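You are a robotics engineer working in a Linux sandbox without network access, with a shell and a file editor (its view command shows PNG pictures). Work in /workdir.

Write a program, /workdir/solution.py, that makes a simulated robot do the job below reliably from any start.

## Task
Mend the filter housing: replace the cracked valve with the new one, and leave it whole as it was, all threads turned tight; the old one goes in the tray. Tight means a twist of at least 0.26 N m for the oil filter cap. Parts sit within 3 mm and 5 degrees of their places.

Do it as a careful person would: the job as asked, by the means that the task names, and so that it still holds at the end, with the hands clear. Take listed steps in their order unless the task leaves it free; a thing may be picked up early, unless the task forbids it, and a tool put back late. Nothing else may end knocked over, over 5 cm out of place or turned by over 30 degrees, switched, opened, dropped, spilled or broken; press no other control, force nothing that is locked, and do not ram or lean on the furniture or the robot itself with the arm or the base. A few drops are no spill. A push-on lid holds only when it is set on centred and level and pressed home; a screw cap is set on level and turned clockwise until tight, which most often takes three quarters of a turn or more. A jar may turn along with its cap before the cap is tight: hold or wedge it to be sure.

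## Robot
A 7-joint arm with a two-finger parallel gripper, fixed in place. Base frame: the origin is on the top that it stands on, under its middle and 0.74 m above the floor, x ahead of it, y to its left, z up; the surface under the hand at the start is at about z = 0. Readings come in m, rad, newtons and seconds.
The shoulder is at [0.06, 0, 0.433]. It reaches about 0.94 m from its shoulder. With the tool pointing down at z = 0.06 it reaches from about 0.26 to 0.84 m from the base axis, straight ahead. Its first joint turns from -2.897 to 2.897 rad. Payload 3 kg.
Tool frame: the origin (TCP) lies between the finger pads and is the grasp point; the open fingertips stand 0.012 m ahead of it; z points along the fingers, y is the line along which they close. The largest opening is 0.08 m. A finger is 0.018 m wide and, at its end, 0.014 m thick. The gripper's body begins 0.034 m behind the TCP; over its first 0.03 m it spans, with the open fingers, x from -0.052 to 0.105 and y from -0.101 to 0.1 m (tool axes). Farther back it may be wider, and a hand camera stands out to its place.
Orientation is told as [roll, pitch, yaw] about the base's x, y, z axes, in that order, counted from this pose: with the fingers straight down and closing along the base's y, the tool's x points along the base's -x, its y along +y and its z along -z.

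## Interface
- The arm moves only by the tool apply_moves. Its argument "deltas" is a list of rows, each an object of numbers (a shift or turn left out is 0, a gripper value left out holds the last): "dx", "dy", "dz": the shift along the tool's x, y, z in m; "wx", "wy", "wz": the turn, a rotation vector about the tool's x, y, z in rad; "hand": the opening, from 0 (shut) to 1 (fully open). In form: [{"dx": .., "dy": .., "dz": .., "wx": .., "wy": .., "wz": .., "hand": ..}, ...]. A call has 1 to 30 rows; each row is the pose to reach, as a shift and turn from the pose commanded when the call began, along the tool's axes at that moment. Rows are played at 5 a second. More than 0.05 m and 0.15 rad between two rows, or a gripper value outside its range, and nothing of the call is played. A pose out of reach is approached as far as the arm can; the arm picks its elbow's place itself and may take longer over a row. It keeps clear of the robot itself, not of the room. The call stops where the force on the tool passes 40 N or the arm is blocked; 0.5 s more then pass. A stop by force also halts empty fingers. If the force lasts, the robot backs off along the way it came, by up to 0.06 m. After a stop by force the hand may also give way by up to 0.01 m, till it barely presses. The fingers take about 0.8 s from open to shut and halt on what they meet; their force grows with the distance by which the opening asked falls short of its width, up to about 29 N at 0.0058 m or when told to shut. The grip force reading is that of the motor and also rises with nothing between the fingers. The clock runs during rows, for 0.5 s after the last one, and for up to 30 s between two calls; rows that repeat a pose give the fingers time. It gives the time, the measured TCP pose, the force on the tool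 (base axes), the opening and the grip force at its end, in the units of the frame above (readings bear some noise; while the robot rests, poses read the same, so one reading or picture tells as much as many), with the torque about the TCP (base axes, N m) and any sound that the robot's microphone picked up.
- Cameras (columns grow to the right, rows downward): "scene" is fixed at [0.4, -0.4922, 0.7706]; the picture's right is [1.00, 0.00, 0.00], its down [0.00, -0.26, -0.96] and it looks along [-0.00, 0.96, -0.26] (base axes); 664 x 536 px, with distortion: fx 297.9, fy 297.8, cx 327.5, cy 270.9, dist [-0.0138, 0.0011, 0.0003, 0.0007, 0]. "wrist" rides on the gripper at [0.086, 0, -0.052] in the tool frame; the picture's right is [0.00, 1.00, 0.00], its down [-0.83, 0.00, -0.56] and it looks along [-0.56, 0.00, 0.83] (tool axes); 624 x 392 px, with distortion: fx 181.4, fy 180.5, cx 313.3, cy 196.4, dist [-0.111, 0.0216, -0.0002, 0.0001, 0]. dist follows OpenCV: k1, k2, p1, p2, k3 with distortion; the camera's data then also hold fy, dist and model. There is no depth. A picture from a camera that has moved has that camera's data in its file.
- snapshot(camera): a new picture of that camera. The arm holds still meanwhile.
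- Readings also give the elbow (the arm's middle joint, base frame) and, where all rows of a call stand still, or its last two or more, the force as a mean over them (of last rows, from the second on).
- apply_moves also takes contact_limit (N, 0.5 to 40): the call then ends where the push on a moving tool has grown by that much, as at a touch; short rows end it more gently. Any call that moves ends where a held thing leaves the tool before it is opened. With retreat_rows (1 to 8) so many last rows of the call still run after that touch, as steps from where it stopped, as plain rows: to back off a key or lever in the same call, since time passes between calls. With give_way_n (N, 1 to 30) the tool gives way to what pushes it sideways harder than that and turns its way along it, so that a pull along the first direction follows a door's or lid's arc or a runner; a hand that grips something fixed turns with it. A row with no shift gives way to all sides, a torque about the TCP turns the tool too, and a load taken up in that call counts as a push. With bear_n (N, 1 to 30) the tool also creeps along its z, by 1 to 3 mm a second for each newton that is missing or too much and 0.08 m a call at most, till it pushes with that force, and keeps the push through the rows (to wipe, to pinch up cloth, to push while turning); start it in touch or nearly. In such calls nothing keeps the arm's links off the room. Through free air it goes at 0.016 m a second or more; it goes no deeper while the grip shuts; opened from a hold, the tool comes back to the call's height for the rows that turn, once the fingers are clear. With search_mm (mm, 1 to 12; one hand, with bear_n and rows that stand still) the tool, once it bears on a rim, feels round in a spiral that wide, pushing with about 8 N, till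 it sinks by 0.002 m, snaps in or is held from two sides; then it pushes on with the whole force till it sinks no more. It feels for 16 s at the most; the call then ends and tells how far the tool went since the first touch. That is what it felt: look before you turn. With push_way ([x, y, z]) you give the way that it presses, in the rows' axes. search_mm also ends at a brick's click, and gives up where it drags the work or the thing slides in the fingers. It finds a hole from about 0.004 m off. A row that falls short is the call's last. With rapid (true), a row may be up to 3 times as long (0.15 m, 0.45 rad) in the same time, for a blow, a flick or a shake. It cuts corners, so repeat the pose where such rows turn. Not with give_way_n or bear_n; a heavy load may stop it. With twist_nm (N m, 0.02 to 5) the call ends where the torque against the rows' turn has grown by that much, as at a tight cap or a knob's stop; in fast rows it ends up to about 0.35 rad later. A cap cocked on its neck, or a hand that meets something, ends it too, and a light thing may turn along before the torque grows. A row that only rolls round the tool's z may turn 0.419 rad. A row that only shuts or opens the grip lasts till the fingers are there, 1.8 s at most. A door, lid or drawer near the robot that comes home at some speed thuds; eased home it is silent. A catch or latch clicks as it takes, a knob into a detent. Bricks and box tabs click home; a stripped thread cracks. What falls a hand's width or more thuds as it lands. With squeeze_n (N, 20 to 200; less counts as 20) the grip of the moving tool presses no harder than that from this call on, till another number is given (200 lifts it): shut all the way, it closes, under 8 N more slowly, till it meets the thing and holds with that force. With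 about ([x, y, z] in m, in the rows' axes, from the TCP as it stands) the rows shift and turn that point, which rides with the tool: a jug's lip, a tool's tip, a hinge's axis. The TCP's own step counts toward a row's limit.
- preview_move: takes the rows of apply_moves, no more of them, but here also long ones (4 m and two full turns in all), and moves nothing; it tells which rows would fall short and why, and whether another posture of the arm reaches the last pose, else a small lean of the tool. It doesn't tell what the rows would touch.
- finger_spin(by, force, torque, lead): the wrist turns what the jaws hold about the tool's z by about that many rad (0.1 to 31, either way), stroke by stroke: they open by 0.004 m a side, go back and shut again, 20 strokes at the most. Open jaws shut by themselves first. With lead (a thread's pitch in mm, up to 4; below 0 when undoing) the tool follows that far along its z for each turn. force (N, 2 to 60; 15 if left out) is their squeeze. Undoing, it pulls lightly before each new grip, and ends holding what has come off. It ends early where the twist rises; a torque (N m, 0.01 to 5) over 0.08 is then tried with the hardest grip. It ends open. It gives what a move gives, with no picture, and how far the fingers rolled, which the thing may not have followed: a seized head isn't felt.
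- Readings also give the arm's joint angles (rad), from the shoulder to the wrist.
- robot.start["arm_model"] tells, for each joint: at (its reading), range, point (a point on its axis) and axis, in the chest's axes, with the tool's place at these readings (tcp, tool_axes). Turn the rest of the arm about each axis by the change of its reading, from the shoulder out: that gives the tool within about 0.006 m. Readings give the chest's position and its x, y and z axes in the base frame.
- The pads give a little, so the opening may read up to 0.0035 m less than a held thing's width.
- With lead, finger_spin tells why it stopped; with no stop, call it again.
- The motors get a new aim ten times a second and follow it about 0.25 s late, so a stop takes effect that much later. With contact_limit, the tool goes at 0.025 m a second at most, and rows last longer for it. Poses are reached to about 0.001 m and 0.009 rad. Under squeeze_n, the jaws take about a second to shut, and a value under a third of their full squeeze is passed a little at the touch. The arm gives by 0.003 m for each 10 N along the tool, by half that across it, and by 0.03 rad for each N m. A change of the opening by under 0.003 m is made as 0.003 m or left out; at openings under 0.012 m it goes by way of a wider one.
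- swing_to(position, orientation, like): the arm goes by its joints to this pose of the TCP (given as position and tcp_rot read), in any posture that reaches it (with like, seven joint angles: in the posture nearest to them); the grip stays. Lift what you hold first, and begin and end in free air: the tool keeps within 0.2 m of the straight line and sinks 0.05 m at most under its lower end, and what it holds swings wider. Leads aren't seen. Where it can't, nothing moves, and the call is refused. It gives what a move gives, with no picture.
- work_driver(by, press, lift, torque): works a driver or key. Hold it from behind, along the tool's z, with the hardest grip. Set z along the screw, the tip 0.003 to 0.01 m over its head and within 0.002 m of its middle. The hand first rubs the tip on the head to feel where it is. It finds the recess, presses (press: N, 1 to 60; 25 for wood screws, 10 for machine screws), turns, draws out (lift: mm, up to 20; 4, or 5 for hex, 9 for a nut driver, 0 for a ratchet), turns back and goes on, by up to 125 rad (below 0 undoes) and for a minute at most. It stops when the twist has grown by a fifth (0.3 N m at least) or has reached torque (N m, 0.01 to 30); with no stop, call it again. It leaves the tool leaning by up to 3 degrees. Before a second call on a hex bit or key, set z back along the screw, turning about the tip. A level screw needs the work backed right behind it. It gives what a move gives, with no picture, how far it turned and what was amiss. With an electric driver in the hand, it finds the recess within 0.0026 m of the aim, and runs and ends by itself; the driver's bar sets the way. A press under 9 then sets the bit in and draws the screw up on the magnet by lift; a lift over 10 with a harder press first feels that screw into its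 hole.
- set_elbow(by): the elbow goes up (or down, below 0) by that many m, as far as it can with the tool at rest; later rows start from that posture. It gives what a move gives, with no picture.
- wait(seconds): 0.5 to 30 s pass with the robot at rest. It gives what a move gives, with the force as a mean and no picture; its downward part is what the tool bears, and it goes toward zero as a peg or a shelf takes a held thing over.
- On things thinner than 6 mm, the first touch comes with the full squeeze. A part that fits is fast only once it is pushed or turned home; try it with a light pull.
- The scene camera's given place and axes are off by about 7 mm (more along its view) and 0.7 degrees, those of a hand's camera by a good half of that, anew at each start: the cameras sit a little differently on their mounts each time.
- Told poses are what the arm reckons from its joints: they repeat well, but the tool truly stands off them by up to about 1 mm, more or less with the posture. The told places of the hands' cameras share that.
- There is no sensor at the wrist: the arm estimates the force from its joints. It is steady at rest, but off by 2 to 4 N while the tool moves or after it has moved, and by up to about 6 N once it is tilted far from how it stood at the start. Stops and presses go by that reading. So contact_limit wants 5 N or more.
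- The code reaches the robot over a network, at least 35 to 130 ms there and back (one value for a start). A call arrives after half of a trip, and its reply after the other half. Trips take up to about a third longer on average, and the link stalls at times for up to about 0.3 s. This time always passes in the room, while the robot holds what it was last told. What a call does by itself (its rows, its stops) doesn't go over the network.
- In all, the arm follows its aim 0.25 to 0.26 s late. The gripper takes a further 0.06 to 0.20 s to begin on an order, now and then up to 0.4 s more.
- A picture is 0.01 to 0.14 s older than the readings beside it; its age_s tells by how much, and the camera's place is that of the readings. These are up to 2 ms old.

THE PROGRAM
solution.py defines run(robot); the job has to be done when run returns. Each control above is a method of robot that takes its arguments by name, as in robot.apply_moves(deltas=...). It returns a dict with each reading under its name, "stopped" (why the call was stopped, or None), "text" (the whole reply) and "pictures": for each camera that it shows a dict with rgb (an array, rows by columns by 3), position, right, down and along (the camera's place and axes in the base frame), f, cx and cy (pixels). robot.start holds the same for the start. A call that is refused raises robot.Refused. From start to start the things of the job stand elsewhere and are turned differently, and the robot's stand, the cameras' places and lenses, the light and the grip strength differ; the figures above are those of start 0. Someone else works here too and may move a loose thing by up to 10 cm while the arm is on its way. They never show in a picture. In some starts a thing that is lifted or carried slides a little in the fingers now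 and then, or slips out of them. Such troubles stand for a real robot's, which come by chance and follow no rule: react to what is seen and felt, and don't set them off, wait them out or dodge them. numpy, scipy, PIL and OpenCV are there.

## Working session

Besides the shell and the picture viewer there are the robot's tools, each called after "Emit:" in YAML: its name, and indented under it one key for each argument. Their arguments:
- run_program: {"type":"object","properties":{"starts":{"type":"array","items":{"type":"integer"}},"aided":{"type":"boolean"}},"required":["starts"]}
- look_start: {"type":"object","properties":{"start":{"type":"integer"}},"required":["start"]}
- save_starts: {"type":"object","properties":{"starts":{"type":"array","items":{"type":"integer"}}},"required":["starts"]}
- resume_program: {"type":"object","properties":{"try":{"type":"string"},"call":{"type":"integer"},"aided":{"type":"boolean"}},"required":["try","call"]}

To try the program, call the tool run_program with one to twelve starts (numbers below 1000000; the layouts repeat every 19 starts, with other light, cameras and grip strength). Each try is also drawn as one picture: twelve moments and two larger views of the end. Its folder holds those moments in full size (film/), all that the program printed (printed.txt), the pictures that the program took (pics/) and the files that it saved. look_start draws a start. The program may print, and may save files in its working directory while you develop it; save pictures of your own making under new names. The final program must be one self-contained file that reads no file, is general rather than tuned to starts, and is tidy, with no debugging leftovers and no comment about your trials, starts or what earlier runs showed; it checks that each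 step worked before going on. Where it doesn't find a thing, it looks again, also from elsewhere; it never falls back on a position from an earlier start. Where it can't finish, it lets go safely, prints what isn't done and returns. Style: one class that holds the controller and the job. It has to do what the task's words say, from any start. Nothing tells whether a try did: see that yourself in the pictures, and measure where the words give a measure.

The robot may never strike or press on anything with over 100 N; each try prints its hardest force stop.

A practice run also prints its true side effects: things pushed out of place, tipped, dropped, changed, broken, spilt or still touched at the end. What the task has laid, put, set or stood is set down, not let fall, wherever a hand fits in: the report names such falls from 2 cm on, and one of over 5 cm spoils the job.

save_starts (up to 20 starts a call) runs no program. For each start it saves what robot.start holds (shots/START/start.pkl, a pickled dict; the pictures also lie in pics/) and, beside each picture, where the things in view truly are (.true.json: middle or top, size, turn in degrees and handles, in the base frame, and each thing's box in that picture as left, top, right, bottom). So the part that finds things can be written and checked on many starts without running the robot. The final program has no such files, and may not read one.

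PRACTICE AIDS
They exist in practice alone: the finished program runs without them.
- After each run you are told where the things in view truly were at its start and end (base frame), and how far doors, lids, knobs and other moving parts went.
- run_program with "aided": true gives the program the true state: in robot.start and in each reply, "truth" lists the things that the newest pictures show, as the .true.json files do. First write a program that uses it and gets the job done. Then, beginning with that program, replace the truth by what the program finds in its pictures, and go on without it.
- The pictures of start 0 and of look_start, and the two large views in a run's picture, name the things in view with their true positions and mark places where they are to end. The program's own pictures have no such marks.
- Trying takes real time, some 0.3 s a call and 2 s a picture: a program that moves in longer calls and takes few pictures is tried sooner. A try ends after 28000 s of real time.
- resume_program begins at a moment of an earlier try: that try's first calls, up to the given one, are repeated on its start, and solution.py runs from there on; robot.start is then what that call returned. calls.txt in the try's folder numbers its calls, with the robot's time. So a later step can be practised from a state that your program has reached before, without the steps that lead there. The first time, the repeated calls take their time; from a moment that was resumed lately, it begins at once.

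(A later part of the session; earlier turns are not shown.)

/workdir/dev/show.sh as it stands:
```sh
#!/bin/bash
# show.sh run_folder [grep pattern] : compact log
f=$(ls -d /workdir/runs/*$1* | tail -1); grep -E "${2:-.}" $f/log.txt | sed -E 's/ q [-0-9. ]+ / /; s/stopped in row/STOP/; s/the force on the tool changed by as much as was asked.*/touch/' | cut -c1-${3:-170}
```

View /workdir/runs/025_start0/film.png

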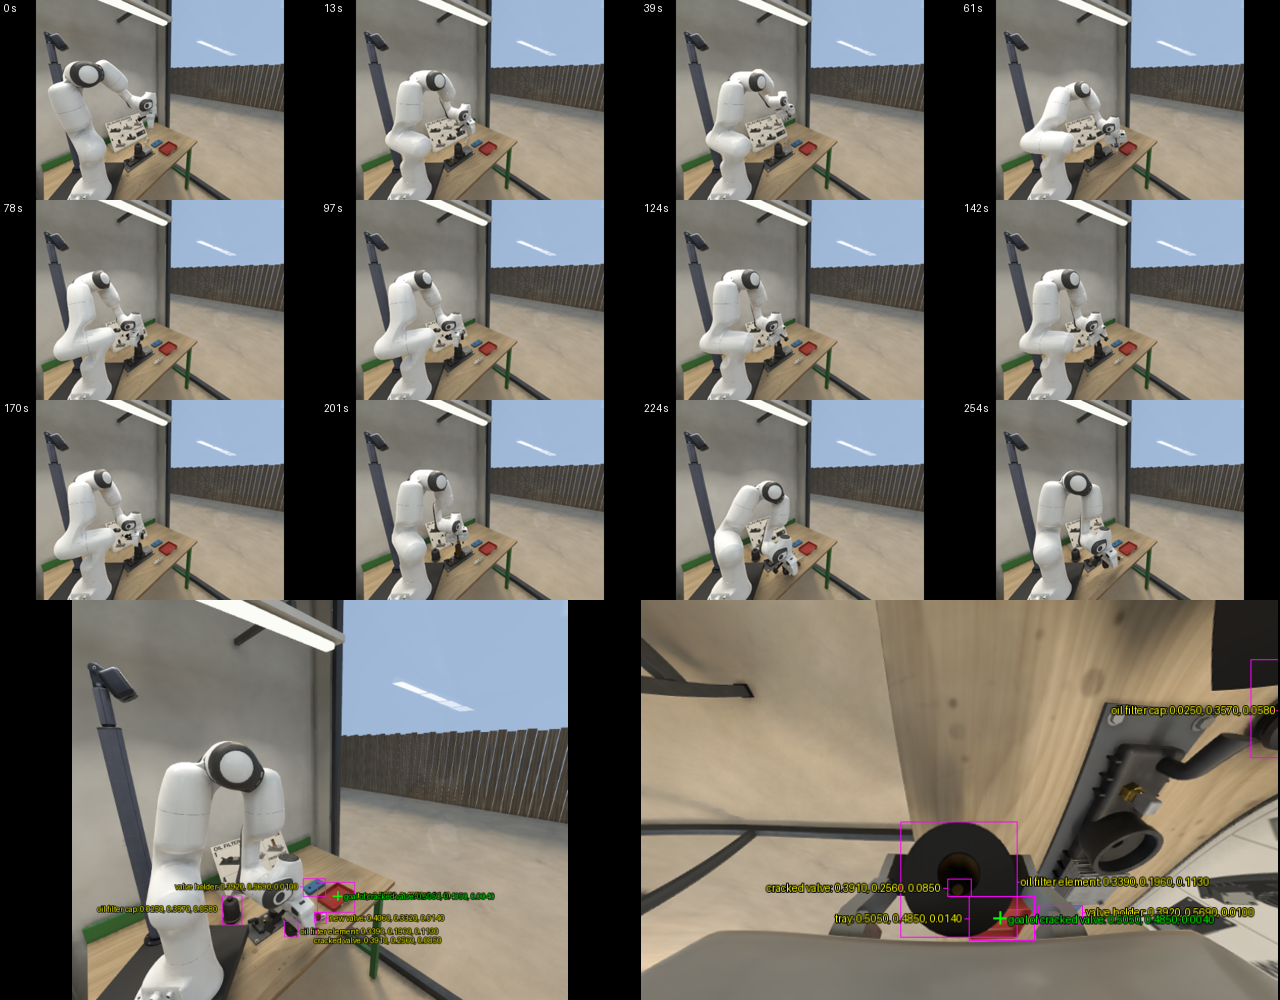

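```bash
cd /workdir; head -c 600 runs/025_start0/calls.txt; sed -n '97,101p' runs/025_start0/calls.txt | cut -c1-200; cat > solution.py <<'E'
import numpy as np
def run(robot):
    z0=robot.start['position'][2]
    for i in range(26):
        r=robot.apply_moves(deltas=[dict(dz=-0.002),dict(dz=-0.004),dict(dz=-0.004)])
        extra=[l for l in r['text'].split('\n') if 'heard' in l]
        s=''
        if i%5==0 or extra:
            t=robot.snapshot(camera='scene').get('truth',[])
            s=[(x['name'][-7:],np.round(x['centre'],4).tolist(),x['tilt']) for x in t if 'centre' in x and ('crack' in x['name'] or 'elem' in x['name'])]
        print(round((r['position'][2]-z0)*1000,1),r['contact_force'],r['wrist_torque'],r['finger_gap'],extra,s)
E
```

```text
1 1.2 s apply_moves
2 1.3 s snapshot
3 6.7 s apply_moves
4 6.8 s snapshot
5 9.9 s apply_moves
6 10.1 s snapshot
7 13.5 s apply_moves
8 13.6 s snapshot
9 17.1 s apply_moves
10 17.2 s snapshot
11 19.1 s apply_moves
12 19.3 s snapshot
13 38.6 s apply_moves
14 43.2 s apply_moves
15 46.0 s apply_moves
16 46.1 s snapshot
17 47.3 s apply_moves
18 50.1 s apply_moves
19 51.6 s apply_moves
20 52.6 s apply_moves
21 53.4 s apply_moves
22 54.6 s apply_moves
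23 56.2 s apply_moves
24 61.4 s apply_moves
25 63.6 s apply_moves
26 65.0 s apply_moves
27 65.2 s snapshot
28 67.2 s apply_moves
29 69.6 s apply_moves
97 207.7 s apply_moves
98 208.5 s apply_moves
99 212.6 s apply_moves
100 215.6 s apply_moves
101 217.4 s apply_moves
```

Emit:
resume_program:
  try: "025_start0"
  call: 98
  aided: true

```text
start 0: the program ran to its end; ended at 242 s after 32 calls; force stops 0; side effects: filter element is still touched; picture: runs/026_start0/film.png
truly, at the start (base frame, m): new valve middle [0.274, 0.618, 0.013], turned -174.0 degrees; oil filter cap middle [0.23, 0.364, 0.106], turned 45.0 degrees; scrap tray top [0.505, 0.485, 0.004], turned 45.0 degrees; tray middle [0.505, 0.485, 0.014], turned 45.0 degrees; valve holder middle [0.392, 0.569, 0.01], turned 45.0 degrees
truly, at the end (base frame, m): oil filter element middle [0.23, 0.364, 0.196], turned 45.0 degrees; new valve middle [0.41, 0.326, 0.014], turned 36.0 degrees; oil filter cap middle [0.025, 0.357, 0.058], turned -75.0 degrees; cracked valve middle [0.23, 0.364, 0.08], turned 45.0 degrees; scrap tray top [0.505, 0.485, 0.004], turned 45.0 degrees; valve holder middle [0.392, 0.569, 0.01], turned 45.0 degrees; leaflet middle [0.063, 0.651, 0.133], turned 45.0 degrees; tray middle [0.505, 0.485, 0.014], turned 45.0 degrees
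0.2 [1.2, 1.9, -10.0] [-0.03, 0.01, 0.04] 0.054 [] [('element', [0.23, 0.364, 0.092], 0)]
4.8 [-0.2, 0.0, -12.4] [-0.05, 0.07, 0.05] 0.054 [] 
12.6 [0.7, 0.4, -10.2] [0.16, 0.06, 0.07] 0.054 [] 
15.9 [0.6, 0.1, -12.8] [0.03, -0.04, -0.02] 0.054 [] 
19.5 [-0.2, -0.6, -12.0] [0.1, 0.04, 0.17] 0.054 [] 
24.4 [1.1, -0.7, -12.3] [0.1, 0.0, 0.02] 0.054 [] [('element', [0.23, 0.364, 0.116], 0), ('d valve', [0.23, 0.365, 0.079], 0)]
27.7 [0.7, 0.8, -12.0] [-0.06, -0.03, 0.03] 0.054 [] 
32.0 [-0.1, 0.9, -13.6] [-0.11, 0.17, 0.0] 0.054 [] 
35.9 [0.4, 0.0, -13.6] [0.1, 0.16, 0.11] 0.054 [] 
40.1 [1.9, 0.5, -13.4] [-0.12, 0.2, 0.11] 0.054 [] 
44.2 [1.9, 0.2, -13.7] [-0.04, 0.19, 0.14] 0.054 [] [('element', [0.23, 0.364, 0.136], 0), ('d valve', [0.23, 0.364, 0.079], 0)]
48.0 [1.5, -0.1, -12.3] [-0.06, 0.31, 0.17] 0.054 [] 
51.9 [1.4, -0.6, -13.2] [0.12, 0.12, 0.01] 0.054 [] 
55.6 [1.2, 0.2, -13.9] [0.06, 0.12, 0.03] 0.054 [] 
60.5 [0.8, 1.0, -11.9] [0.0, 0.15, 0.12] 0.054 [] 
63.8 [-0.8, 0.3, -13.1] [0.02, -0.07, -0.1] 0.054 [] [('element', [0.23, 0.364, 0.156], 0), ('d valve', [0.23, 0.364, 0.08], 0)]
67.8 [-0.3, -0.9, -12.8] [-0.02, -0.03, 0.0] 0.054 [] 
71.3 [-1.1, 0.7, -13.0] [0.07, -0.1, 0.01] 0.054 [] 
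76.9 [-0.6, -1.8, -9.3] [0.13, -0.14, 0.04] 0.054 [] 
83.4 [-0.8, -0.3, -1.2] [0.12, -0.04, -0.01] 0.054 [] 
83.7 [-0.7, 0.9, 0.1] [-0.06, -0.04, -0.03] 0.054 [] [('element', [0.23, 0.364, 0.176], 0), ('d valve', [0.23, 0.364, 0.08], 0)]
87.8 [0.4, 0.0, -1.0] [0.03, 0.06, 0.06] 0.054 [] 
91.9 [0.1, 0.2, -1.2] [-0.01, 0.02, -0.09] 0.054 [] 
95.6 [0.3, -0.3, -1.5] [0.03, -0.01, 0.03] 0.054 [] 
100.0 [-0.7, 1.1, -1.8] [-0.16, -0.14, 0.1] 0.054 [] 
103.5 [-0.5, -0.4, 0.1] [0.01, -0.08, 0.09] 0.054 [] [('element', [0.23, 0.364, 0.196], 0), ('d valve', [0.23, 0.364, 0.08], 0)]
```

```bash
cd /workdir; cat > solution.py <<'E'
import numpy as np
def run(robot):
    z0=robot.start['position'][2]
    for i in range(10):
        sg=(1,-1,-1,1)[i%4]
        rows=[dict(dz=-0.001*k,wz=sg*0.07*k) for k in range(1,11)]
        r=robot.apply_moves(deltas=rows)
        extra=[l for l in r['text'].split('\n') if 'heard' in l]
        t=robot.snapshot(camera='scene').get('truth',[])
        s=[(x['name'][-7:],np.round(x['centre'],4).tolist(),x['yaw']) for x in t if 'centre' in x and ('crack' in x['name'] or 'elem' in x['name'])]
        print(round((r['position'][2]-z0)*1000,1),r['contact_force'],r['wrist_torque'],r['finger_gap'],extra,s)
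E
```

```text
(no output)
```

Emit:
resume_program:
  try: "025_start0"
  call: 98
  aided: true

```text
start 0: the program ran to its end; ended at 236 s after 20 calls; force stops 0; side effects: filter element is still touched; picture: runs/027_start0/film.png
truly, at the start (base frame, m): new valve middle [0.274, 0.618, 0.013], turned -174.0 degrees; oil filter cap middle [0.23, 0.364, 0.106], turned 45.0 degrees; scrap tray top [0.505, 0.485, 0.004], turned 45.0 degrees; tray middle [0.505, 0.485, 0.014], turned 45.0 degrees; valve holder middle [0.392, 0.569, 0.01], turned 45.0 degrees
truly, at the end (base frame, m): oil filter element middle [0.23, 0.364, 0.192], turned 45.0 degrees; new valve middle [0.41, 0.326, 0.014], turned 36.0 degrees; oil filter cap middle [0.025, 0.357, 0.058], turned -75.0 degrees; scrap tray top [0.505, 0.485, 0.004], turned 45.0 degrees; valve holder middle [0.392, 0.569, 0.01], turned 45.0 degrees; leaflet middle [0.063, 0.651, 0.133], turned 45.0 degrees; tray middle [0.505, 0.485, 0.014], turned 45.0 degrees
9.2 [0.2, -1.2, -5.1] [0.02, 0.13, -0.03] 0.054 [] [('element', [0.23, 0.364, 0.101], 5.0)]
19.3 [0.7, -0.9, -0.9] [0.05, 0.02, 0.13] 0.054 ['heard: pop'] [('element', [0.23, 0.364, 0.112], 45.0)]
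29.7 [1.4, 0.4, 0.0] [-0.04, 0.14, 0.03] 0.054 [] [('element', [0.23, 0.364, 0.122], 85.0)]
40.2 [0.2, -0.3, -0.8] [-0.01, 0.07, 0.1] 0.054 [] [('element', [0.23, 0.364, 0.132], 45.0)]
50.1 [0.7, 0.0, 0.4] [0.04, 0.06, 0.05] 0.054 [] [('element', [0.23, 0.364, 0.142], 5.0)]
59.6 [0.5, 0.7, -0.1] [0.04, -0.04, 0.05] 0.054 [] [('element', [0.23, 0.364, 0.152], 45.0)]
70.1 [0.8, 0.6, 0.0] [-0.15, 0.03, 0.11] 0.054 [] [('element', [0.23, 0.364, 0.162], 85.0)]
80.2 [-0.2, -0.5, -1.3] [0.07, 0.1, 0.11] 0.054 [] [('element', [0.23, 0.364, 0.172], 45.0)]
89.7 [0.0, -0.6, -2.3] [0.02, -0.03, 0.04] 0.054 [] [('element', [0.23, 0.364, 0.182], 5.0)]
99.5 [0.1, -1.7, -0.8] [0.19, 0.04, 0.12] 0.054 [] [('element', [0.23, 0.364, 0.192], 45.0)]
```

```bash
cd /workdir; cat > solution.py <<'E'
import numpy as np
def run(robot):
    z0=robot.start['position'][2]
    def state():
        t=robot.snapshot(camera='scene').get('truth',[])
        return [(x['name'][-5:],round(x['centre'][2]*1000,1)) for x in t if 'centre' in x and ('crack' in x['name'] or 'elem' in x['name'])]
    for n,kw in ((12,{}),(24,{}),(6,{}),(3,{}),(2,{}),(12,dict(give_way_n=2)),(30,{}),(12,{}),(6,{}),(3,{}),(24,{}),(12,{})):
        rows=[dict(dz=-0.072*k/n) for k in range(1,n+1)]
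        r=robot.apply_moves(deltas=rows,**kw)
        print(n,kw,round((r['position'][2]-z0)*1000,1),r['contact_force'],[l for l in r['text'].split('\n') if 'heard' in l],state(),end=' | ')
        r=robot.apply_moves(deltas=[dict(dz=0.079*k/20) for k in range(1,21)])
        print(round((r['position'][2]-z0)*1000,1),r['contact_force'][2],r['stopped'],[l for l in r['text'].split('\n') if 'heard' in l],state())
        r=robot.apply_moves(deltas=[dict(dz=-0.007)])
E
```

```text
(no output)
```

Emit:
resume_program:
  try: "025_start0"
  call: 98
  aided: true

```text
start 0: the program ran to its end; ended at 315 s after 60 calls; force stops 0; side effects: filter element is still touched; picture: runs/028_start0/film.png
truly, at the start (base frame, m): new valve middle [0.274, 0.618, 0.013], turned -174.0 degrees; oil filter cap middle [0.23, 0.364, 0.106], turned 45.0 degrees; scrap tray top [0.505, 0.485, 0.004], turned 45.0 degrees; tray middle [0.505, 0.485, 0.014], turned 45.0 degrees; valve holder middle [0.392, 0.569, 0.01], turned 45.0 degrees
truly, at the end (base frame, m): oil filter element middle [0.231, 0.356, 0.106], turned 43.0 degrees; new valve middle [0.41, 0.326, 0.014], turned 36.0 degrees; oil filter cap middle [0.025, 0.357, 0.058], turned -75.0 degrees; scrap tray top [0.505, 0.485, 0.004], turned 45.0 degrees; valve holder middle [0.392, 0.569, 0.01], turned 45.0 degrees; tray middle [0.505, 0.485, 0.014], turned 45.0 degrees; leaflet middle [0.063, 0.651, 0.133], turned 45.0 degrees
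12 {} 72.3 [0.4, -0.2, -11.4] [] [('ement', 164.0), ('valve', 81.0)] | 3.1 16.0 None [] [('ement', 95.0)]
24 {} 71.9 [0.7, 0.1, -0.2] ['heard: pop'] [('ement', 164.0)] | 0.0 24.3 None ['heard: snap'] [('ement', 92.0)]
6 {} 72.1 [-1.0, 0.0, -2.2] ['heard: pop'] [('ement', 164.0)] | -0.6 20.7 None ['heard: snap'] [('ement', 92.0)]
3 {} 72.0 [0.1, -1.2, -1.0] ['heard: pop'] [('ement', 164.0)] | -0.8 21.3 None ['heard: snap'] [('ement', 92.0)]
2 {} 71.7 [-0.8, 1.1, 0.6] ['heard: pop'] [('ement', 164.0)] | -0.9 19.5 None ['heard: snap'] [('ement', 92.0)]
12 {'give_way_n': 2} 72.1 [0.0, -0.2, 1.0] ['heard: pop'] [('ement', 165.0), ('valve', 139.0)] | 3.3 31.9 None [] [('ement', 106.0)]
30 {} 71.9 [0.2, -1.0, -1.1] [] [('ement', 174.0)] | 2.7 29.3 None [] [('ement', 106.0)]
12 {} 71.8 [-0.9, 0.7, -1.9] [] [('ement', 175.0)] | 2.1 30.6 None [] [('ement', 106.0)]
6 {} 71.8 [0.1, -0.2, -0.4] [] [('ement', 175.0)] | 1.8 26.8 None [] [('ement', 106.0)]
3 {} 72.2 [-0.4, 1.1, -1.3] [] [('ement', 176.0)] | 1.3 24.2 None [] [('ement', 106.0)]
24 {} 71.8 [-1.1, 0.3, -1.0] [] [('ement', 176.0)] | 0.7 25.4 None [] [('ement', 106.0)]
12 {} 72.0 [-0.4, -0.2, -0.4] [] [('ement', 177.0)] | 0.3 23.0 None [] [('ement', 106.0)]
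```

```bash
cd /workdir; cat > solution.py <<'E'
import numpy as np
def run(robot):
    z0=robot.start['position'][2]
    def state():
        t=robot.snapshot(camera='scene').get('truth',[])
        return [(x['name'][-5:],round(x['centre'][2]*1000,1),x['tilt']) for x in t if 'centre' in x and ('crack' in x['name'] or 'elem' in x['name'])]
    H=lambda r:[l for l in r['text'].split('\n') if 'heard' in l]
    for dx,dy in ((0,0),(.002,0),(.002,0),(0,.002),(0,.002),(.004,0),(.004,0),(0,.004),(0,-.004),(0,0)):
        r=robot.apply_moves(deltas=[dict(dx=dx,dy=dy)])
        print(dx,dy,r['contact_force'],end=' ')
        for _ in range(2):
            r=robot.apply_moves(deltas=[dict(dz=-0.036*k/6) for k in range(1,7)])
            print(round((r['position'][2]-z0)*1000,1),r['contact_force'],H(r),state(),end=' | ')
        r=robot.apply_moves(deltas=[dict(dx=-dx,dy=-dy)])
        r=robot.apply_moves(deltas=[dict(dz=0.081*k/20) for k in range(1,21)])
        print(round((r['position'][2]-z0)*1000,1),r['contact_force'][2],r['stopped'],H(r),state())
        r=robot.apply_moves(deltas=[dict(dz=-0.009)])
E
```

```text
(no output)
```

Emit:
resume_program:
  try: "025_start0"
  call: 98
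  aided: true

```text
start 0: the program ran to its end; ended at 321 s after 90 calls; force stops 0; side effects: filter element is still touched; picture: runs/029_start0/film.png
truly, at the start (base frame, m): new valve middle [0.274, 0.618, 0.013], turned -174.0 degrees; oil filter cap middle [0.23, 0.364, 0.106], turned 45.0 degrees; scrap tray top [0.505, 0.485, 0.004], turned 45.0 degrees; tray middle [0.505, 0.485, 0.014], turned 45.0 degrees; valve holder middle [0.392, 0.569, 0.01], turned 45.0 degrees
truly, at the end (base frame, m): oil filter element middle [0.23, 0.365, 0.092], turned 45.0 degrees; new valve middle [0.41, 0.326, 0.014], turned 36.0 degrees; oil filter cap middle [0.025, 0.357, 0.058], turned -75.0 degrees; scrap tray top [0.505, 0.485, 0.004], turned 45.0 degrees; valve holder middle [0.392, 0.569, 0.01], turned 45.0 degrees; tray middle [0.505, 0.485, 0.014], turned 45.0 degrees; leaflet middle [0.063, 0.651, 0.133], turned 45.0 degrees
0 0 [0.8, 1.5, 2.0] 36.7 [0.2, -0.2, -12.4] [] [('ement', 129.0, 0), ('valve', 81.0, 0)] | 72.4 [0.0, -1.6, -0.8] ['heard: pop'] [('ement', 164.0, 0), ('valve', 102.0, 1)] | 0.0 27.1 None ['heard: snap'] [('ement', 92.0, 0)]
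0.002 0 [0.3, 6.3, 0.5] 36.1 [0.9, -0.2, -12.7] [] [('ement', 128.0, 1), ('valve', 81.0, 1)] | 74.1 [0.8, -1.3, -5.8] [] [('ement', 167.0, 1), ('valve', 84.0, 0)] | 0.4 15.7 None [] [('ement', 93.0, 1)]
0.002 0 [-2.3, 4.3, -8.6] 36.2 [-0.3, 0.0, -1.2] ['heard: pop'] [('ement', 128.0, 0)] | 71.6 [-1.6, 1.3, -0.3] [] [('ement', 164.0, 0)] | -0.3 29.2 None ['heard: snap'] [('ement', 92.0, 0)]
0 0.002 [3.2, 3.2, 1.5] 40.7 [0.1, -0.8, -0.9] ['heard: pop'] [('ement', 132.0, 0), ('valve', 91.0, 1)] | 71.5 [-0.5, -0.2, -0.1] [] [('ement', 164.0, 0), ('valve', 122.0, 1)] | -0.1 28.7 None ['heard: snap'] [('ement', 92.0, 0)]
0 0.002 [4.7, 3.3, 1.1] 35.5 [1.3, 0.1, -1.1] ['heard: pop'] [('ement', 128.0, 0)] | 71.8 [-0.2, -0.7, -0.1] [] [('ement', 164.0, 0)] | -0.3 29.3 None ['heard: snap'] [('ement', 92.0, 0)]
0.004 0 [-2.3, 4.8, 2.3] 37.0 [-0.5, -0.5, -8.9] [] [('ement', 129.0, 2), ('valve', 79.0, 2)] | 73.1 [-0.7, 0.9, -11.2] [] [('ement', 165.0, 2), ('valve', 80.0, 1)] | 0.1 15.7 None [] [('ement', 92.0, 1)]
0.004 0 [-1.1, 5.0, -9.2] 36.8 [-0.8, 1.5, -12.0] [] [('ement', 129.0, 1), ('valve', 79.0, 2)] | 72.5 [0.1, -0.6, -12.4] [] [('ement', 165.0, 1), ('valve', 80.0, 1)] | 0.7 15.8 None [] [('ement', 93.0, 1)]
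0 0.004 [4.8, 1.3, -10.2] 36.2 [2.7, 0.7, -15.3] [] [('ement', 128.0, 1), ('valve', 80.0, 2)] | 72.5 [-0.5, 1.1, -12.1] [] [('ement', 165.0, 1), ('valve', 80.0, 2)] | 0.1 16.7 None [] [('ement', 92.0, 1)]
0 -0.004 [-6.5, -0.9, -6.0] 35.2 [-2.5, 0.4, -12.6] [] [('ement', 127.0, 1), ('valve', 79.0, 2)] | 73.1 [-2.8, -0.5, -10.0] [] [('ement', 165.0, 0), ('valve', 80.0, 2)] | 0.1 17.7 None [] [('ement', 92.0, 1)]
0 0 [0.0, 1.9, -9.7] 36.8 [0.2, 0.3, -12.6] [] [('ement', 129.0, 0), ('valve', 81.0, 1)] | 71.8 [-0.9, 0.7, 1.3] ['heard: pop'] [('ement', 164.0, 0), ('valve', 100.0, 0)] | -0.1 29.3 None ['heard: snap'] [('ement', 92.0, 0)]
```

```bash
cd /workdir; dev/show.sh 025_start3 . 170 | tail -28; echo; dev/show.sh 025_start1 'FOUND|HOLD|PROBE|TRAY|TROUBLE|RECOV|take<ready' 130 | head -90
```

```text
246 screw<screw_cap_down<fit_cap t502 p 0.4 -0.2 163.9 F -2 1 4 Tz0.11 gap23.8 
247 screw<screw_cap_down<fit_cap t503 p 0.3 -0.3 163.8 F -3 0 2 Tz0.19 gap23.8 
248 set_fingers<let_go<screw_cap_down t504 p 0.1 -0.4 163.4 F -2 -0 -0 Tz0.23 gap44.8 
249 move<grip_cap<screw_cap_down t510 p -0.1 -0.3 164.5 F -1 -0 -2 Tz0.04 gap44.8 
250 move<grip_cap<screw_cap_down t511 p -0.2 0.2 164.3 F 0 0 -2 Tz0.10 gap44.8 
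251 set_fingers<shut_on<grip_cap t513 p -0.1 0.2 164.3 F 0 1 -2 Tz0.12 gap23.9 
252 set_fingers<shut_on<grip_cap t514 p -0.1 0.2 164.3 F 0 1 -2 Tz0.13 gap23.9 
253 screw_cap_down<fit_cap<attempt t514 p -0.1 0.2 164.3 F 0 0 -2 Tz0.12 gap23.9 
254 screw<screw_cap_down<fit_cap t520 p 0.5 -0.1 163.6 F -2 0 2 Tz0.20 gap23.9 
255 screw<screw_cap_down<fit_cap t525 p 0.3 -0.3 162.8 F -2 -1 3 Tz0.18 gap23.9 
256 set_fingers<let_go<screw_cap_down t526 p 0.1 -0.5 162.4 F -2 -1 1 Tz0.10 gap44.9 
257 move<grip_cap<screw_cap_down t531 p 0.4 -0.7 163.6 F -1 0 -1 Tz0.21 gap44.9 
258 move<grip_cap<screw_cap_down t533 p 0.3 -0.6 163.4 F -0 1 -1 Tz0.13 gap44.9 
259 set_fingers<shut_on<grip_cap t534 p 0.4 -0.5 163.3 F -0 1 -1 Tz0.14 gap23.8 
260 set_fingers<shut_on<grip_cap t535 p 0.4 -0.5 163.3 F -0 2 -1 Tz0.14 gap23.8 
261 screw_cap_down<fit_cap<attempt t536 p 0.4 -0.5 163.2 F -1 1 2 Tz0.10 gap23.8 
262 screw<screw_cap_down<fit_cap t541 p -0.4 -0.4 162.4 F 1 -1 2 Tz0.25 gap23.8 
263 screw<screw_cap_down<fit_cap t546 p -0.3 0.4 161.7 F -1 1 1 Tz0.04 gap23.8 STOP 21: the torque grew by the amount asked; the commanded pose 
264 screw<tighten<screw_cap_down t548 p -0.3 0.4 161.7 F -1 1 0 Tz0.71 gap23.8 
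265 set_fingers<let_go<screw_cap_down t549 p -0.3 0.4 161.6 F -1 1 -0 Tz0.23 gap44.8 
266 move<rise<fit_cap t550 p -0.4 0.4 191.4 F -1 2 -4 Tz0.14 gap44.8 
267 move<travel<probe t551 p -0.4 0.1 196.5 F -0 3 -4 Tz0.02 gap44.8 
268 move<travel<probe t555 p 0.1 0.4 196.0 F -0 2 -1 Tz0.18 gap0.0 
269 set_fingers<probe<fit_cap t556 p 0.1 0.4 195.7 F -1 2 -1 Tz0.17 gap0.0 
270 feel<probe<fit_cap t561 p 0.1 -0.3 176.5 F -2 -0 -1 Tz0.26 gap0.0 STOP 23: touch
   PROBE 164.0
271 move<rise<fit_cap t562 p -1.1 -0.1 196.1 F -1 -0 -2 Tz0.17 gap0.0 
272 move<rise<run t564 p -0.4 0.1 256.0 F -3 -0 -2 Tz0.14 gap0.0 

   FOUND new valve 176.9 49.7 13.1 err 2.7 0.9 0.1 tilt 95/94
16 snapshot picture<take<ready_valve
   FOUND new valve 173.5 50.8 13.1 err -0.6 2.0 0.1 tilt 95/94
17 move<take<ready_valve t43 p 169.4 71.7 47.0 F -1 0 2 Tz0.16 gap27.0 
18 feel<take<ready_valve t45 p 170.5 71.8 39.9 F -1 -0 2 Tz0.13 gap27.0 STOP 7: touch
   FOUND new valve 174.7 49.5 13.1 err 0.6 0.7 0.1 tilt 95/94
32 snapshot picture<take<ready_valve
   FOUND new valve 173.3 50.5 13.1 err -0.8 1.7 0.1 tilt 95/94
33 move<take<ready_valve t80 p 168.6 71.1 46.7 F -1 1 -1 Tz0.05 gap27.0 
34 feel<take<ready_valve t81 p 169.1 70.8 41.6 F -0 1 2 Tz0.14 gap27.0 STOP 5: touch
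   FOUND new valve 174.9 49.0 13.1 err 0.7 0.2 0.1 tilt 95/94
48 snapshot picture<take<ready_valve
   FOUND new valve 173.3 50.6 13.1 err -0.8 1.8 0.1 tilt 95/94
49 move<take<ready_valve t118 p 168.7 71.7 46.3 F -1 -0 2 Tz0.09 gap27.0 
50 feel<take<ready_valve t120 p 169.8 71.6 39.6 F 0 2 2 Tz0.08 gap27.0 STOP 7: touch
   FOUND new valve 174.8 48.9 13.1 err 0.7 0.1 0.1 tilt 95/94
64 snapshot picture<take<ready_valve
   FOUND new valve 173.3 50.5 13.1 err -0.8 1.7 0.1 tilt 95/94
65 move<take<ready_valve t156 p 169.2 71.5 47.2 F -0 1 1 Tz0.09 gap27.0 
66 feel<take<ready_valve t158 p 169.9 71.2 40.1 F -0 0 3 Tz0.08 gap27.0 STOP 6: touch
   FOUND new valve 174.6 48.9 13.1 err 0.5 0.1 0.1 tilt 95/94
80 snapshot picture<take<ready_valve
   FOUND new valve 173.2 50.2 13.1 err -0.9 1.4 0.1 tilt 95/94
81 move<take<ready_valve t194 p 168.1 71.5 46.9 F -0 1 1 Tz0.09 gap27.0 
82 feel<take<ready_valve t196 p 169.8 71.5 39.4 F -0 1 -0 Tz0.14 gap27.0 STOP 7: touch
   FOUND new valve 174.2 48.8 13.1 err 0.1 0.0 0.1 tilt 95/94
96 snapshot picture<take<ready_valve
   FOUND new valve 172.7 49.9 13.1 err -1.4 1.1 0.1 tilt 95/94
97 move<take<ready_valve t233 p 167.4 71.0 46.8 F 0 -0 2 Tz0.15 gap27.0 
98 feel<take<ready_valve t235 p 169.7 71.3 40.6 F -0 2 2 Tz0.15 gap27.0 STOP 7: touch
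   TROUBLE the new valve could not be gripped
   RECOVERED
   FOUND new valve 174.0 48.6 13.1 err 0.6 0.5 0.1 tilt 95/94
114 snapshot picture<take<ready_valve
   FOUND new valve 172.6 49.9 13.1 err -0.8 1.8 0.1 tilt 95/94
115 move<take<ready_valve t270 p 168.3 70.6 47.4 F -2 0 1 Tz0.07 gap27.0 
116 feel<take<ready_valve t272 p 168.6 70.9 40.5 F 0 1 2 Tz0.06 gap27.0 STOP 6: touch
   FOUND new valve 173.6 48.8 13.1 err 0.2 0.7 0.1 tilt 95/94
130 snapshot picture<take<ready_valve
   FOUND new valve 172.1 49.9 13.1 err -1.3 1.8 0.1 tilt 95/94
131 move<take<ready_valve t306 p 166.7 71.1 46.6 F -2 1 1 Tz0.15 gap27.0 
132 feel<take<ready_valve t308 p 168.1 71.6 40.6 F -1 1 2 Tz0.15 gap27.0 STOP 6: touch
   FOUND new valve 173.9 47.9 13.1 err 0.5 -0.2 0.1 tilt 95/94
146 snapshot picture<take<ready_valve
   FOUND new valve 172.4 49.9 13.1 err -1.0 1.8 0.1 tilt 95/94
147 move<take<ready_valve t344 p 167.2 70.1 47.2 F -1 1 1 Tz0.07 gap27.0 
148 feel<take<ready_valve t346 p 167.9 70.9 39.9 F 1 2 2 Tz0.10 gap27.0 STOP 7: touch
   FOUND new valve 173.7 47.7 13.1 err 0.3 -0.4 0.1 tilt 95/94
162 snapshot picture<take<ready_valve
   FOUND new valve 171.9 49.5 13.1 err -1.5 1.4 0.1 tilt 95/94
163 move<take<ready_valve t380 p 166.4 70.5 46.6 F -1 0 2 Tz0.14 gap27.0 
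164 feel<take<ready_valve t382 p 167.5 70.8 40.4 F -0 1 -1 Tz0.13 gap27.0 STOP 7: touch
   FOUND new valve 173.1 48.1 13.1 err 0.4 0.7 0.1 tilt 95/94
178 snapshot picture<take<ready_valve
   FOUND new valve 171.4 49.2 13.1 err -1.3 1.8 0.1 tilt 95/94
179 move<take<ready_valve t416 p 165.7 69.8 46.3 F -1 -1 2 Tz0.14 gap27.0 
180 feel<take<ready_valve t418 p 166.7 69.7 40.7 F 1 0 4 Tz0.14 gap27.0 STOP 7: touch
   FOUND new valve 172.8 48.0 13.1 err 0.1 0.6 0.1 tilt 95/94
194 snapshot picture<take<ready_valve
   FOUND new valve 171.2 50.0 13.1 err -1.5 2.6 0.1 tilt 95/94
195 move<take<ready_valve t452 p 168.1 63.4 47.8 F -1 1 2 Tz0.06 gap27.0 
196 feel<take<ready_valve t455 p 168.4 64.9 25.4 F 0 -1 2 Tz0.10 gap27.0 
197 feel<take<ready_valve t456 p 168.3 64.6 21.3 F 0 -1 2 Tz0.12 gap27.0 
   HOLD new valve err 0.1 3.7 -0.2 tilt 94.8/94
   HOLD cap err -0.6 0.4 -0.2 tilt 0.1/0
   HOLD element err 0.2 0.9 0.2 tilt 0.2/0
   HOLD old valve err 0.5 1.2 -1.3 tilt 95.0/96
   TRAY 280 -110 0
   HOLD old valve err 0.1 0.5 -1.2 tilt 94.8/95
   FOUND new valve 102.6 -163.2 13.1 err -0.1 0.4 -0.9 tilt 95/95
   HOLD new valve err 0.5 0.5 -0.2 tilt 0.2/1
   PROBE 127.6
   FOUND element -70.2 -125.3 46.0 err -0.4 0.3 0.0 tilt 0/0
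   HOLD element err -0.1 0.8 0.1 tilt 0.3/0
   PROBE 138.0
   FOUND cap -149.9 -124.9 58.0 err -0.2 0.0 0.0 tilt 0/0
   HOLD cap err 0.2 0.4 0.4 tilt 0.2/0
   PROBE 172.8
   PROBE 163.5
```

```bash
cd /workdir; dev/show.sh 025_start1 . 150 | sed -n '14,26p;215,232p'; python3 dev/pv.py 025_start1 16 194 4 8
```

```text
13 move<travel<take t36 p 165.5 61.0 309.9 F -1 0 2 Tz0.01 gap27.0 
14 move<travel<take t38 p 172.2 71.1 309.8 F -1 -1 -1 Tz-0.01 gap27.0 
15 move<travel<take t41 p 172.0 70.6 72.0 F -0 1 2 Tz0.07 gap27.0 
16 snapshot picture<take<ready_valve
   FOUND new valve 173.5 50.8 13.1 err -0.6 2.0 0.1 tilt 95/94
17 move<take<ready_valve t43 p 169.4 71.7 47.0 F -1 0 2 Tz0.16 gap27.0 
18 feel<take<ready_valve t45 p 170.5 71.8 39.9 F -1 -0 2 Tz0.13 gap27.0 STOP 7: touch
19 move<rise<take t46 p 169.6 71.7 40.6 F -1 0 0 Tz0.10 gap27.0 
20 set_fingers<let_go<take t47 p 169.6 71.7 40.6 F -1 0 -0 Tz0.10 gap27.0 
21 move<rise<take t48 p 169.6 71.8 91.2 F 0 -1 -3 Tz-0.09 gap27.0 
22 move<travel<picture_from t51 p 169.9 72.8 329.9 F -1 -0 -1 Tz0.04 gap27.0 
23 move<travel<picture_from t53 p 139.7 39.9 329.9 F 1 1 -0 Tz0.16 gap27.0 
24 snapshot picture<picture_from<look_for
   FOUND new valve 172.8 48.0 13.1 err 0.1 0.6 0.1 tilt 95/94
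191 move<travel<take t445 p 162.4 52.0 319.9 F -1 1 2 Tz0.15 gap27.0 
192 move<travel<take t447 p 169.6 61.2 319.8 F -1 2 1 Tz0.07 gap27.0 
193 move<travel<take t450 p 169.1 62.9 71.5 F 0 -1 0 Tz0.22 gap27.0 
194 snapshot picture<take<ready_valve
   FOUND new valve 171.2 50.0 13.1 err -1.5 2.6 0.1 tilt 95/94
195 move<take<ready_valve t452 p 168.1 63.4 47.8 F -1 1 2 Tz0.06 gap27.0 
196 feel<take<ready_valve t455 p 168.4 64.9 25.4 F 0 -1 2 Tz0.10 gap27.0 
197 feel<take<ready_valve t456 p 168.3 64.6 21.3 F 0 -1 2 Tz0.12 gap27.0 
198 set_fingers<shut_on<take t457 p 168.4 64.6 21.5 F -0 -0 2 Tz0.17 gap18.3 
199 set_fingers<shut_on<take t458 p 168.4 64.6 21.5 F -0 -0 2 Tz0.17 gap18.3 
200 move<rise<ready_valve t459 p 168.4 65.3 51.0 F 1 1 -2 Tz0.12 gap18.3 
201 move<travel<set_down t461 p 168.1 64.7 96.3 F -1 1 -0 Tz0.09 gap18.3 
202 move<travel<set_down t463 p 100.6 -145.9 95.7 F -1 3 -1 Tz0.10 gap18.3 
203 straighten_arm<travel<set_down t464 p 100.6 -145.3 95.3 F 0 -0 1 Tz0.11 gap18.3 out of reach, approached as far as the arm can: row 1
204 move<travel<set_down t466 p 100.2 -144.7 41.9 F -0 -0 2 Tz0.11 gap18.3 
205 snapshot picture<_hold<set_down
   HOLD new valve err 0.1 3.7 -0.2 tilt 94.8/94
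```

View /workdir/tmp/s.png

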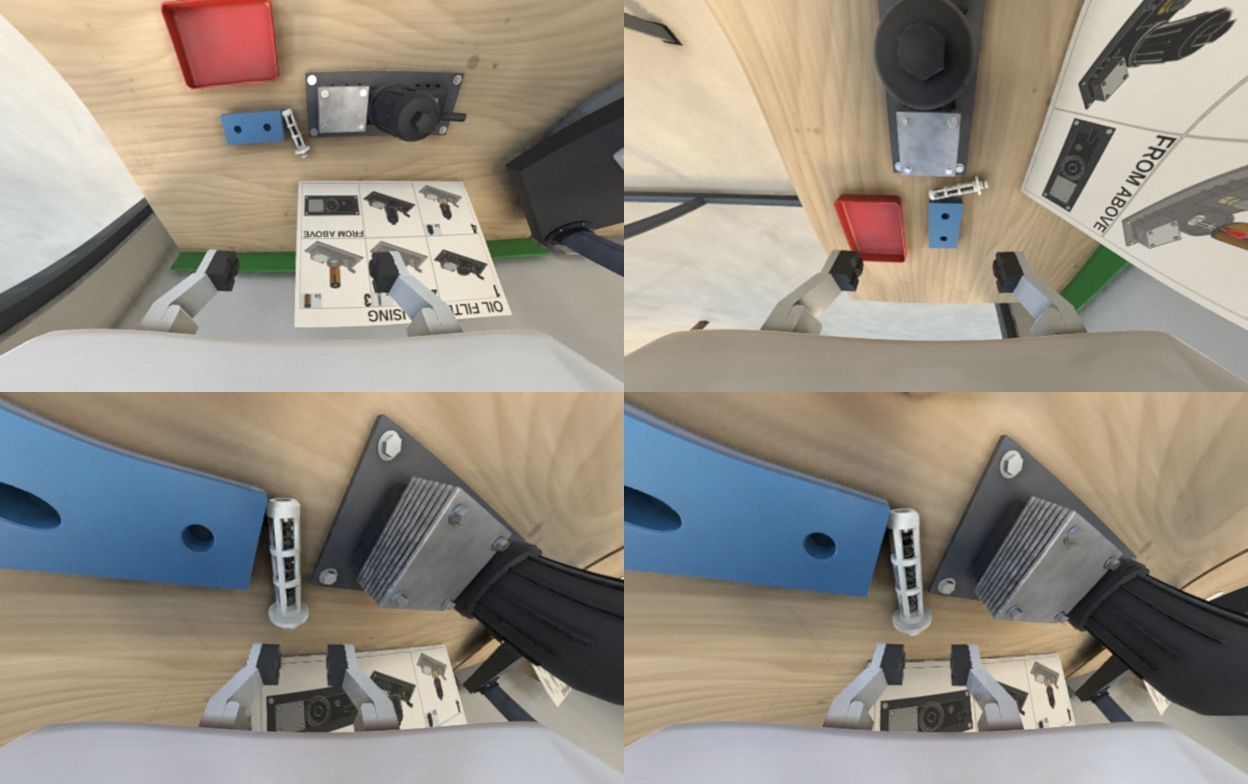

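```bash
cd /workdir; for s in 5 6; do echo == $s; dev/show.sh 025_start$s . 175 | grep -B7 -A9 TROUBLE; done
```

```text
== 5
   FOUND new valve 80.3 -160.6 13.1 err 0.6 -1.0 0.1 tilt 95/94
130 move<take<fit_valve t256 p 118.5 -161.0 41.6 F 0 4 0 Tz0.27 gap36.0 
131 feel<take<fit_valve t259 p 118.2 -161.2 20.1 F 0 4 2 Tz0.33 gap36.0 
132 feel<take<fit_valve t260 p 118.4 -161.3 16.5 F 1 4 2 Tz0.24 gap36.0 
133 set_fingers<shut_on<take t262 p 118.4 -161.2 16.5 F 1 4 2 Tz0.21 gap18.2 
134 set_fingers<shut_on<take t262 p 118.4 -161.2 16.5 F 1 4 1 Tz0.23 gap18.2 
135 move<rise<fit_valve t264 p 118.6 -161.4 56.2 F -0 3 0 Tz0.13 gap0.0 STOP 3: the held thing left the tool; the commanded pose is now t
   TROUBLE the new valve slipped out of the fingers
136 set_fingers<let_go<recover t265 p 118.6 -161.4 56.1 F 0 3 0 Tz0.13 gap30.1 
137 move<rise<recover t266 p 118.3 -161.8 95.7 F 1 2 -1 Tz0.03 gap30.1 
   RECOVERED
138 move<travel<picture_from t269 p 117.9 -161.9 320.6 F 0 4 -1 Tz-0.14 gap30.1 
139 move<travel<picture_from t273 p 140.2 20.9 320.1 F 2 1 -1 Tz-0.09 gap30.1 
140 snapshot picture<picture_from<look_for
141 move<travel<picture_from t274 p 140.3 21.1 329.1 F 3 1 -1 Tz-0.06 gap30.1 
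142 move<travel<picture_from t279 p 140.5 38.1 331.2 F -0 1 0 Tz-0.11 gap30.1 
143 move<travel<picture_from t280 p 140.3 39.2 330.7 F 1 1 1 Tz-0.13 gap30.1 
== 6
19 feel<take<ready_valve t49 p 186.6 -9.6 37.1 F -1 -1 3 Tz0.26 gap17.6 STOP 7: touch
20 move<rise<take t50 p 186.4 -9.4 38.1 F -1 0 2 Tz0.24 gap17.6 
21 set_fingers<shut_on<take t51 p 186.3 -9.5 38.0 F -1 0 2 Tz0.25 gap2.9 
22 set_fingers<shut_on<take t52 p 186.3 -9.5 38.0 F -1 -0 2 Tz0.25 gap2.9 
23 move<rise<ready_valve t53 p 186.1 -9.4 68.4 F -0 -0 1 Tz0.23 gap2.9 
24 move<travel<set_down t54 p 185.3 -9.3 128.0 F 1 0 -1 Tz0.18 gap2.9 
25 move<travel<set_down t59 p 102.7 -116.2 128.2 F 0 -0 4 Tz0.09 gap0.0 STOP 23: the held thing left the tool; the commanded pose is now  heard: thud
   TROUBLE the new valve slipped out of the fingers
26 set_fingers<let_go<recover t60 p 102.8 -116.2 128.2 F -0 -0 3 Tz0.09 gap30.1 
27 move<rise<recover t62 p 102.7 -116.2 167.8 F 1 -2 3 Tz0.18 gap30.1 
   RECOVERED
28 move<travel<picture_from t64 p 102.1 -116.4 320.3 F 1 -1 0 Tz-0.02 gap30.1 
29 move<travel<picture_from t67 p 140.7 20.7 319.7 F -1 -1 2 Tz0.12 gap30.1 
30 straighten_arm<travel<picture_from t68 p 140.7 20.2 320.4 F 0 -2 0 Tz0.10 gap30.1 out of reach, approached as far as the arm can: row 1
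31 snapshot picture<picture_from<look_for
32 move<travel<picture_from t69 p 141.0 19.9 330.6 F 1 -1 1 Tz0.13 gap30.1 
33 move<travel<picture_from t74 p 139.5 38.8 329.9 F -1 -1 1 Tz0.17 gap30.1 
--
42 move<rise<take t96 p 113.2 -77.6 38.6 F -0 -1 0 Tz0.12 gap17.9 
43 set_fingers<shut_on<take t97 p 113.2 -77.6 38.6 F 0 -1 0 Tz0.14 gap2.9 
44 set_fingers<shut_on<take t98 p 113.2 -77.6 38.6 F 0 -1 0 Tz0.14 gap2.9 
45 move<rise<ready_valve t99 p 112.6 -77.1 68.7 F 1 0 1 Tz0.04 gap2.9 
46 move<travel<set_down t100 p 112.8 -78.0 83.5 F 0 -1 1 Tz0.08 gap2.9 
47 move<travel<set_down t102 p 67.3 -159.5 83.8 F -0 -1 1 Tz0.01 gap2.9 
48 move<travel<set_down t102 p 68.7 -160.2 58.9 F -0 -1 3 Tz0.16 gap0.0 STOP 2: the held thing left the tool; the commanded pose is now t
   TROUBLE the new valve slipped out of the fingers
49 set_fingers<let_go<recover t104 p 68.7 -160.1 58.9 F -0 -1 3 Tz0.16 gap30.1 
50 move<rise<recover t105 p 68.7 -159.8 99.5 F 1 -2 -1 Tz0.15 gap30.1 
   RECOVERED
51 move<travel<picture_from t108 p 68.8 -160.5 329.8 F -1 -1 3 Tz0.09 gap30.1 
52 move<travel<picture_from t110 p 140.2 40.1 329.7 F 0 0 1 Tz0.23 gap30.1 
53 snapshot picture<picture_from<look_for
54 move<travel<picture_from t115 p 140.0 21.5 329.9 F 2 -1 2 Tz0.00 gap30.1 
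55 move<travel<picture_from t116 p 139.5 19.7 329.6 F 1 0 2 Tz0.09 gap30.1 
56 move<travel<picture_from t117 p 139.8 20.5 320.3 F 1 0 3 Tz0.10 gap30.1 
```

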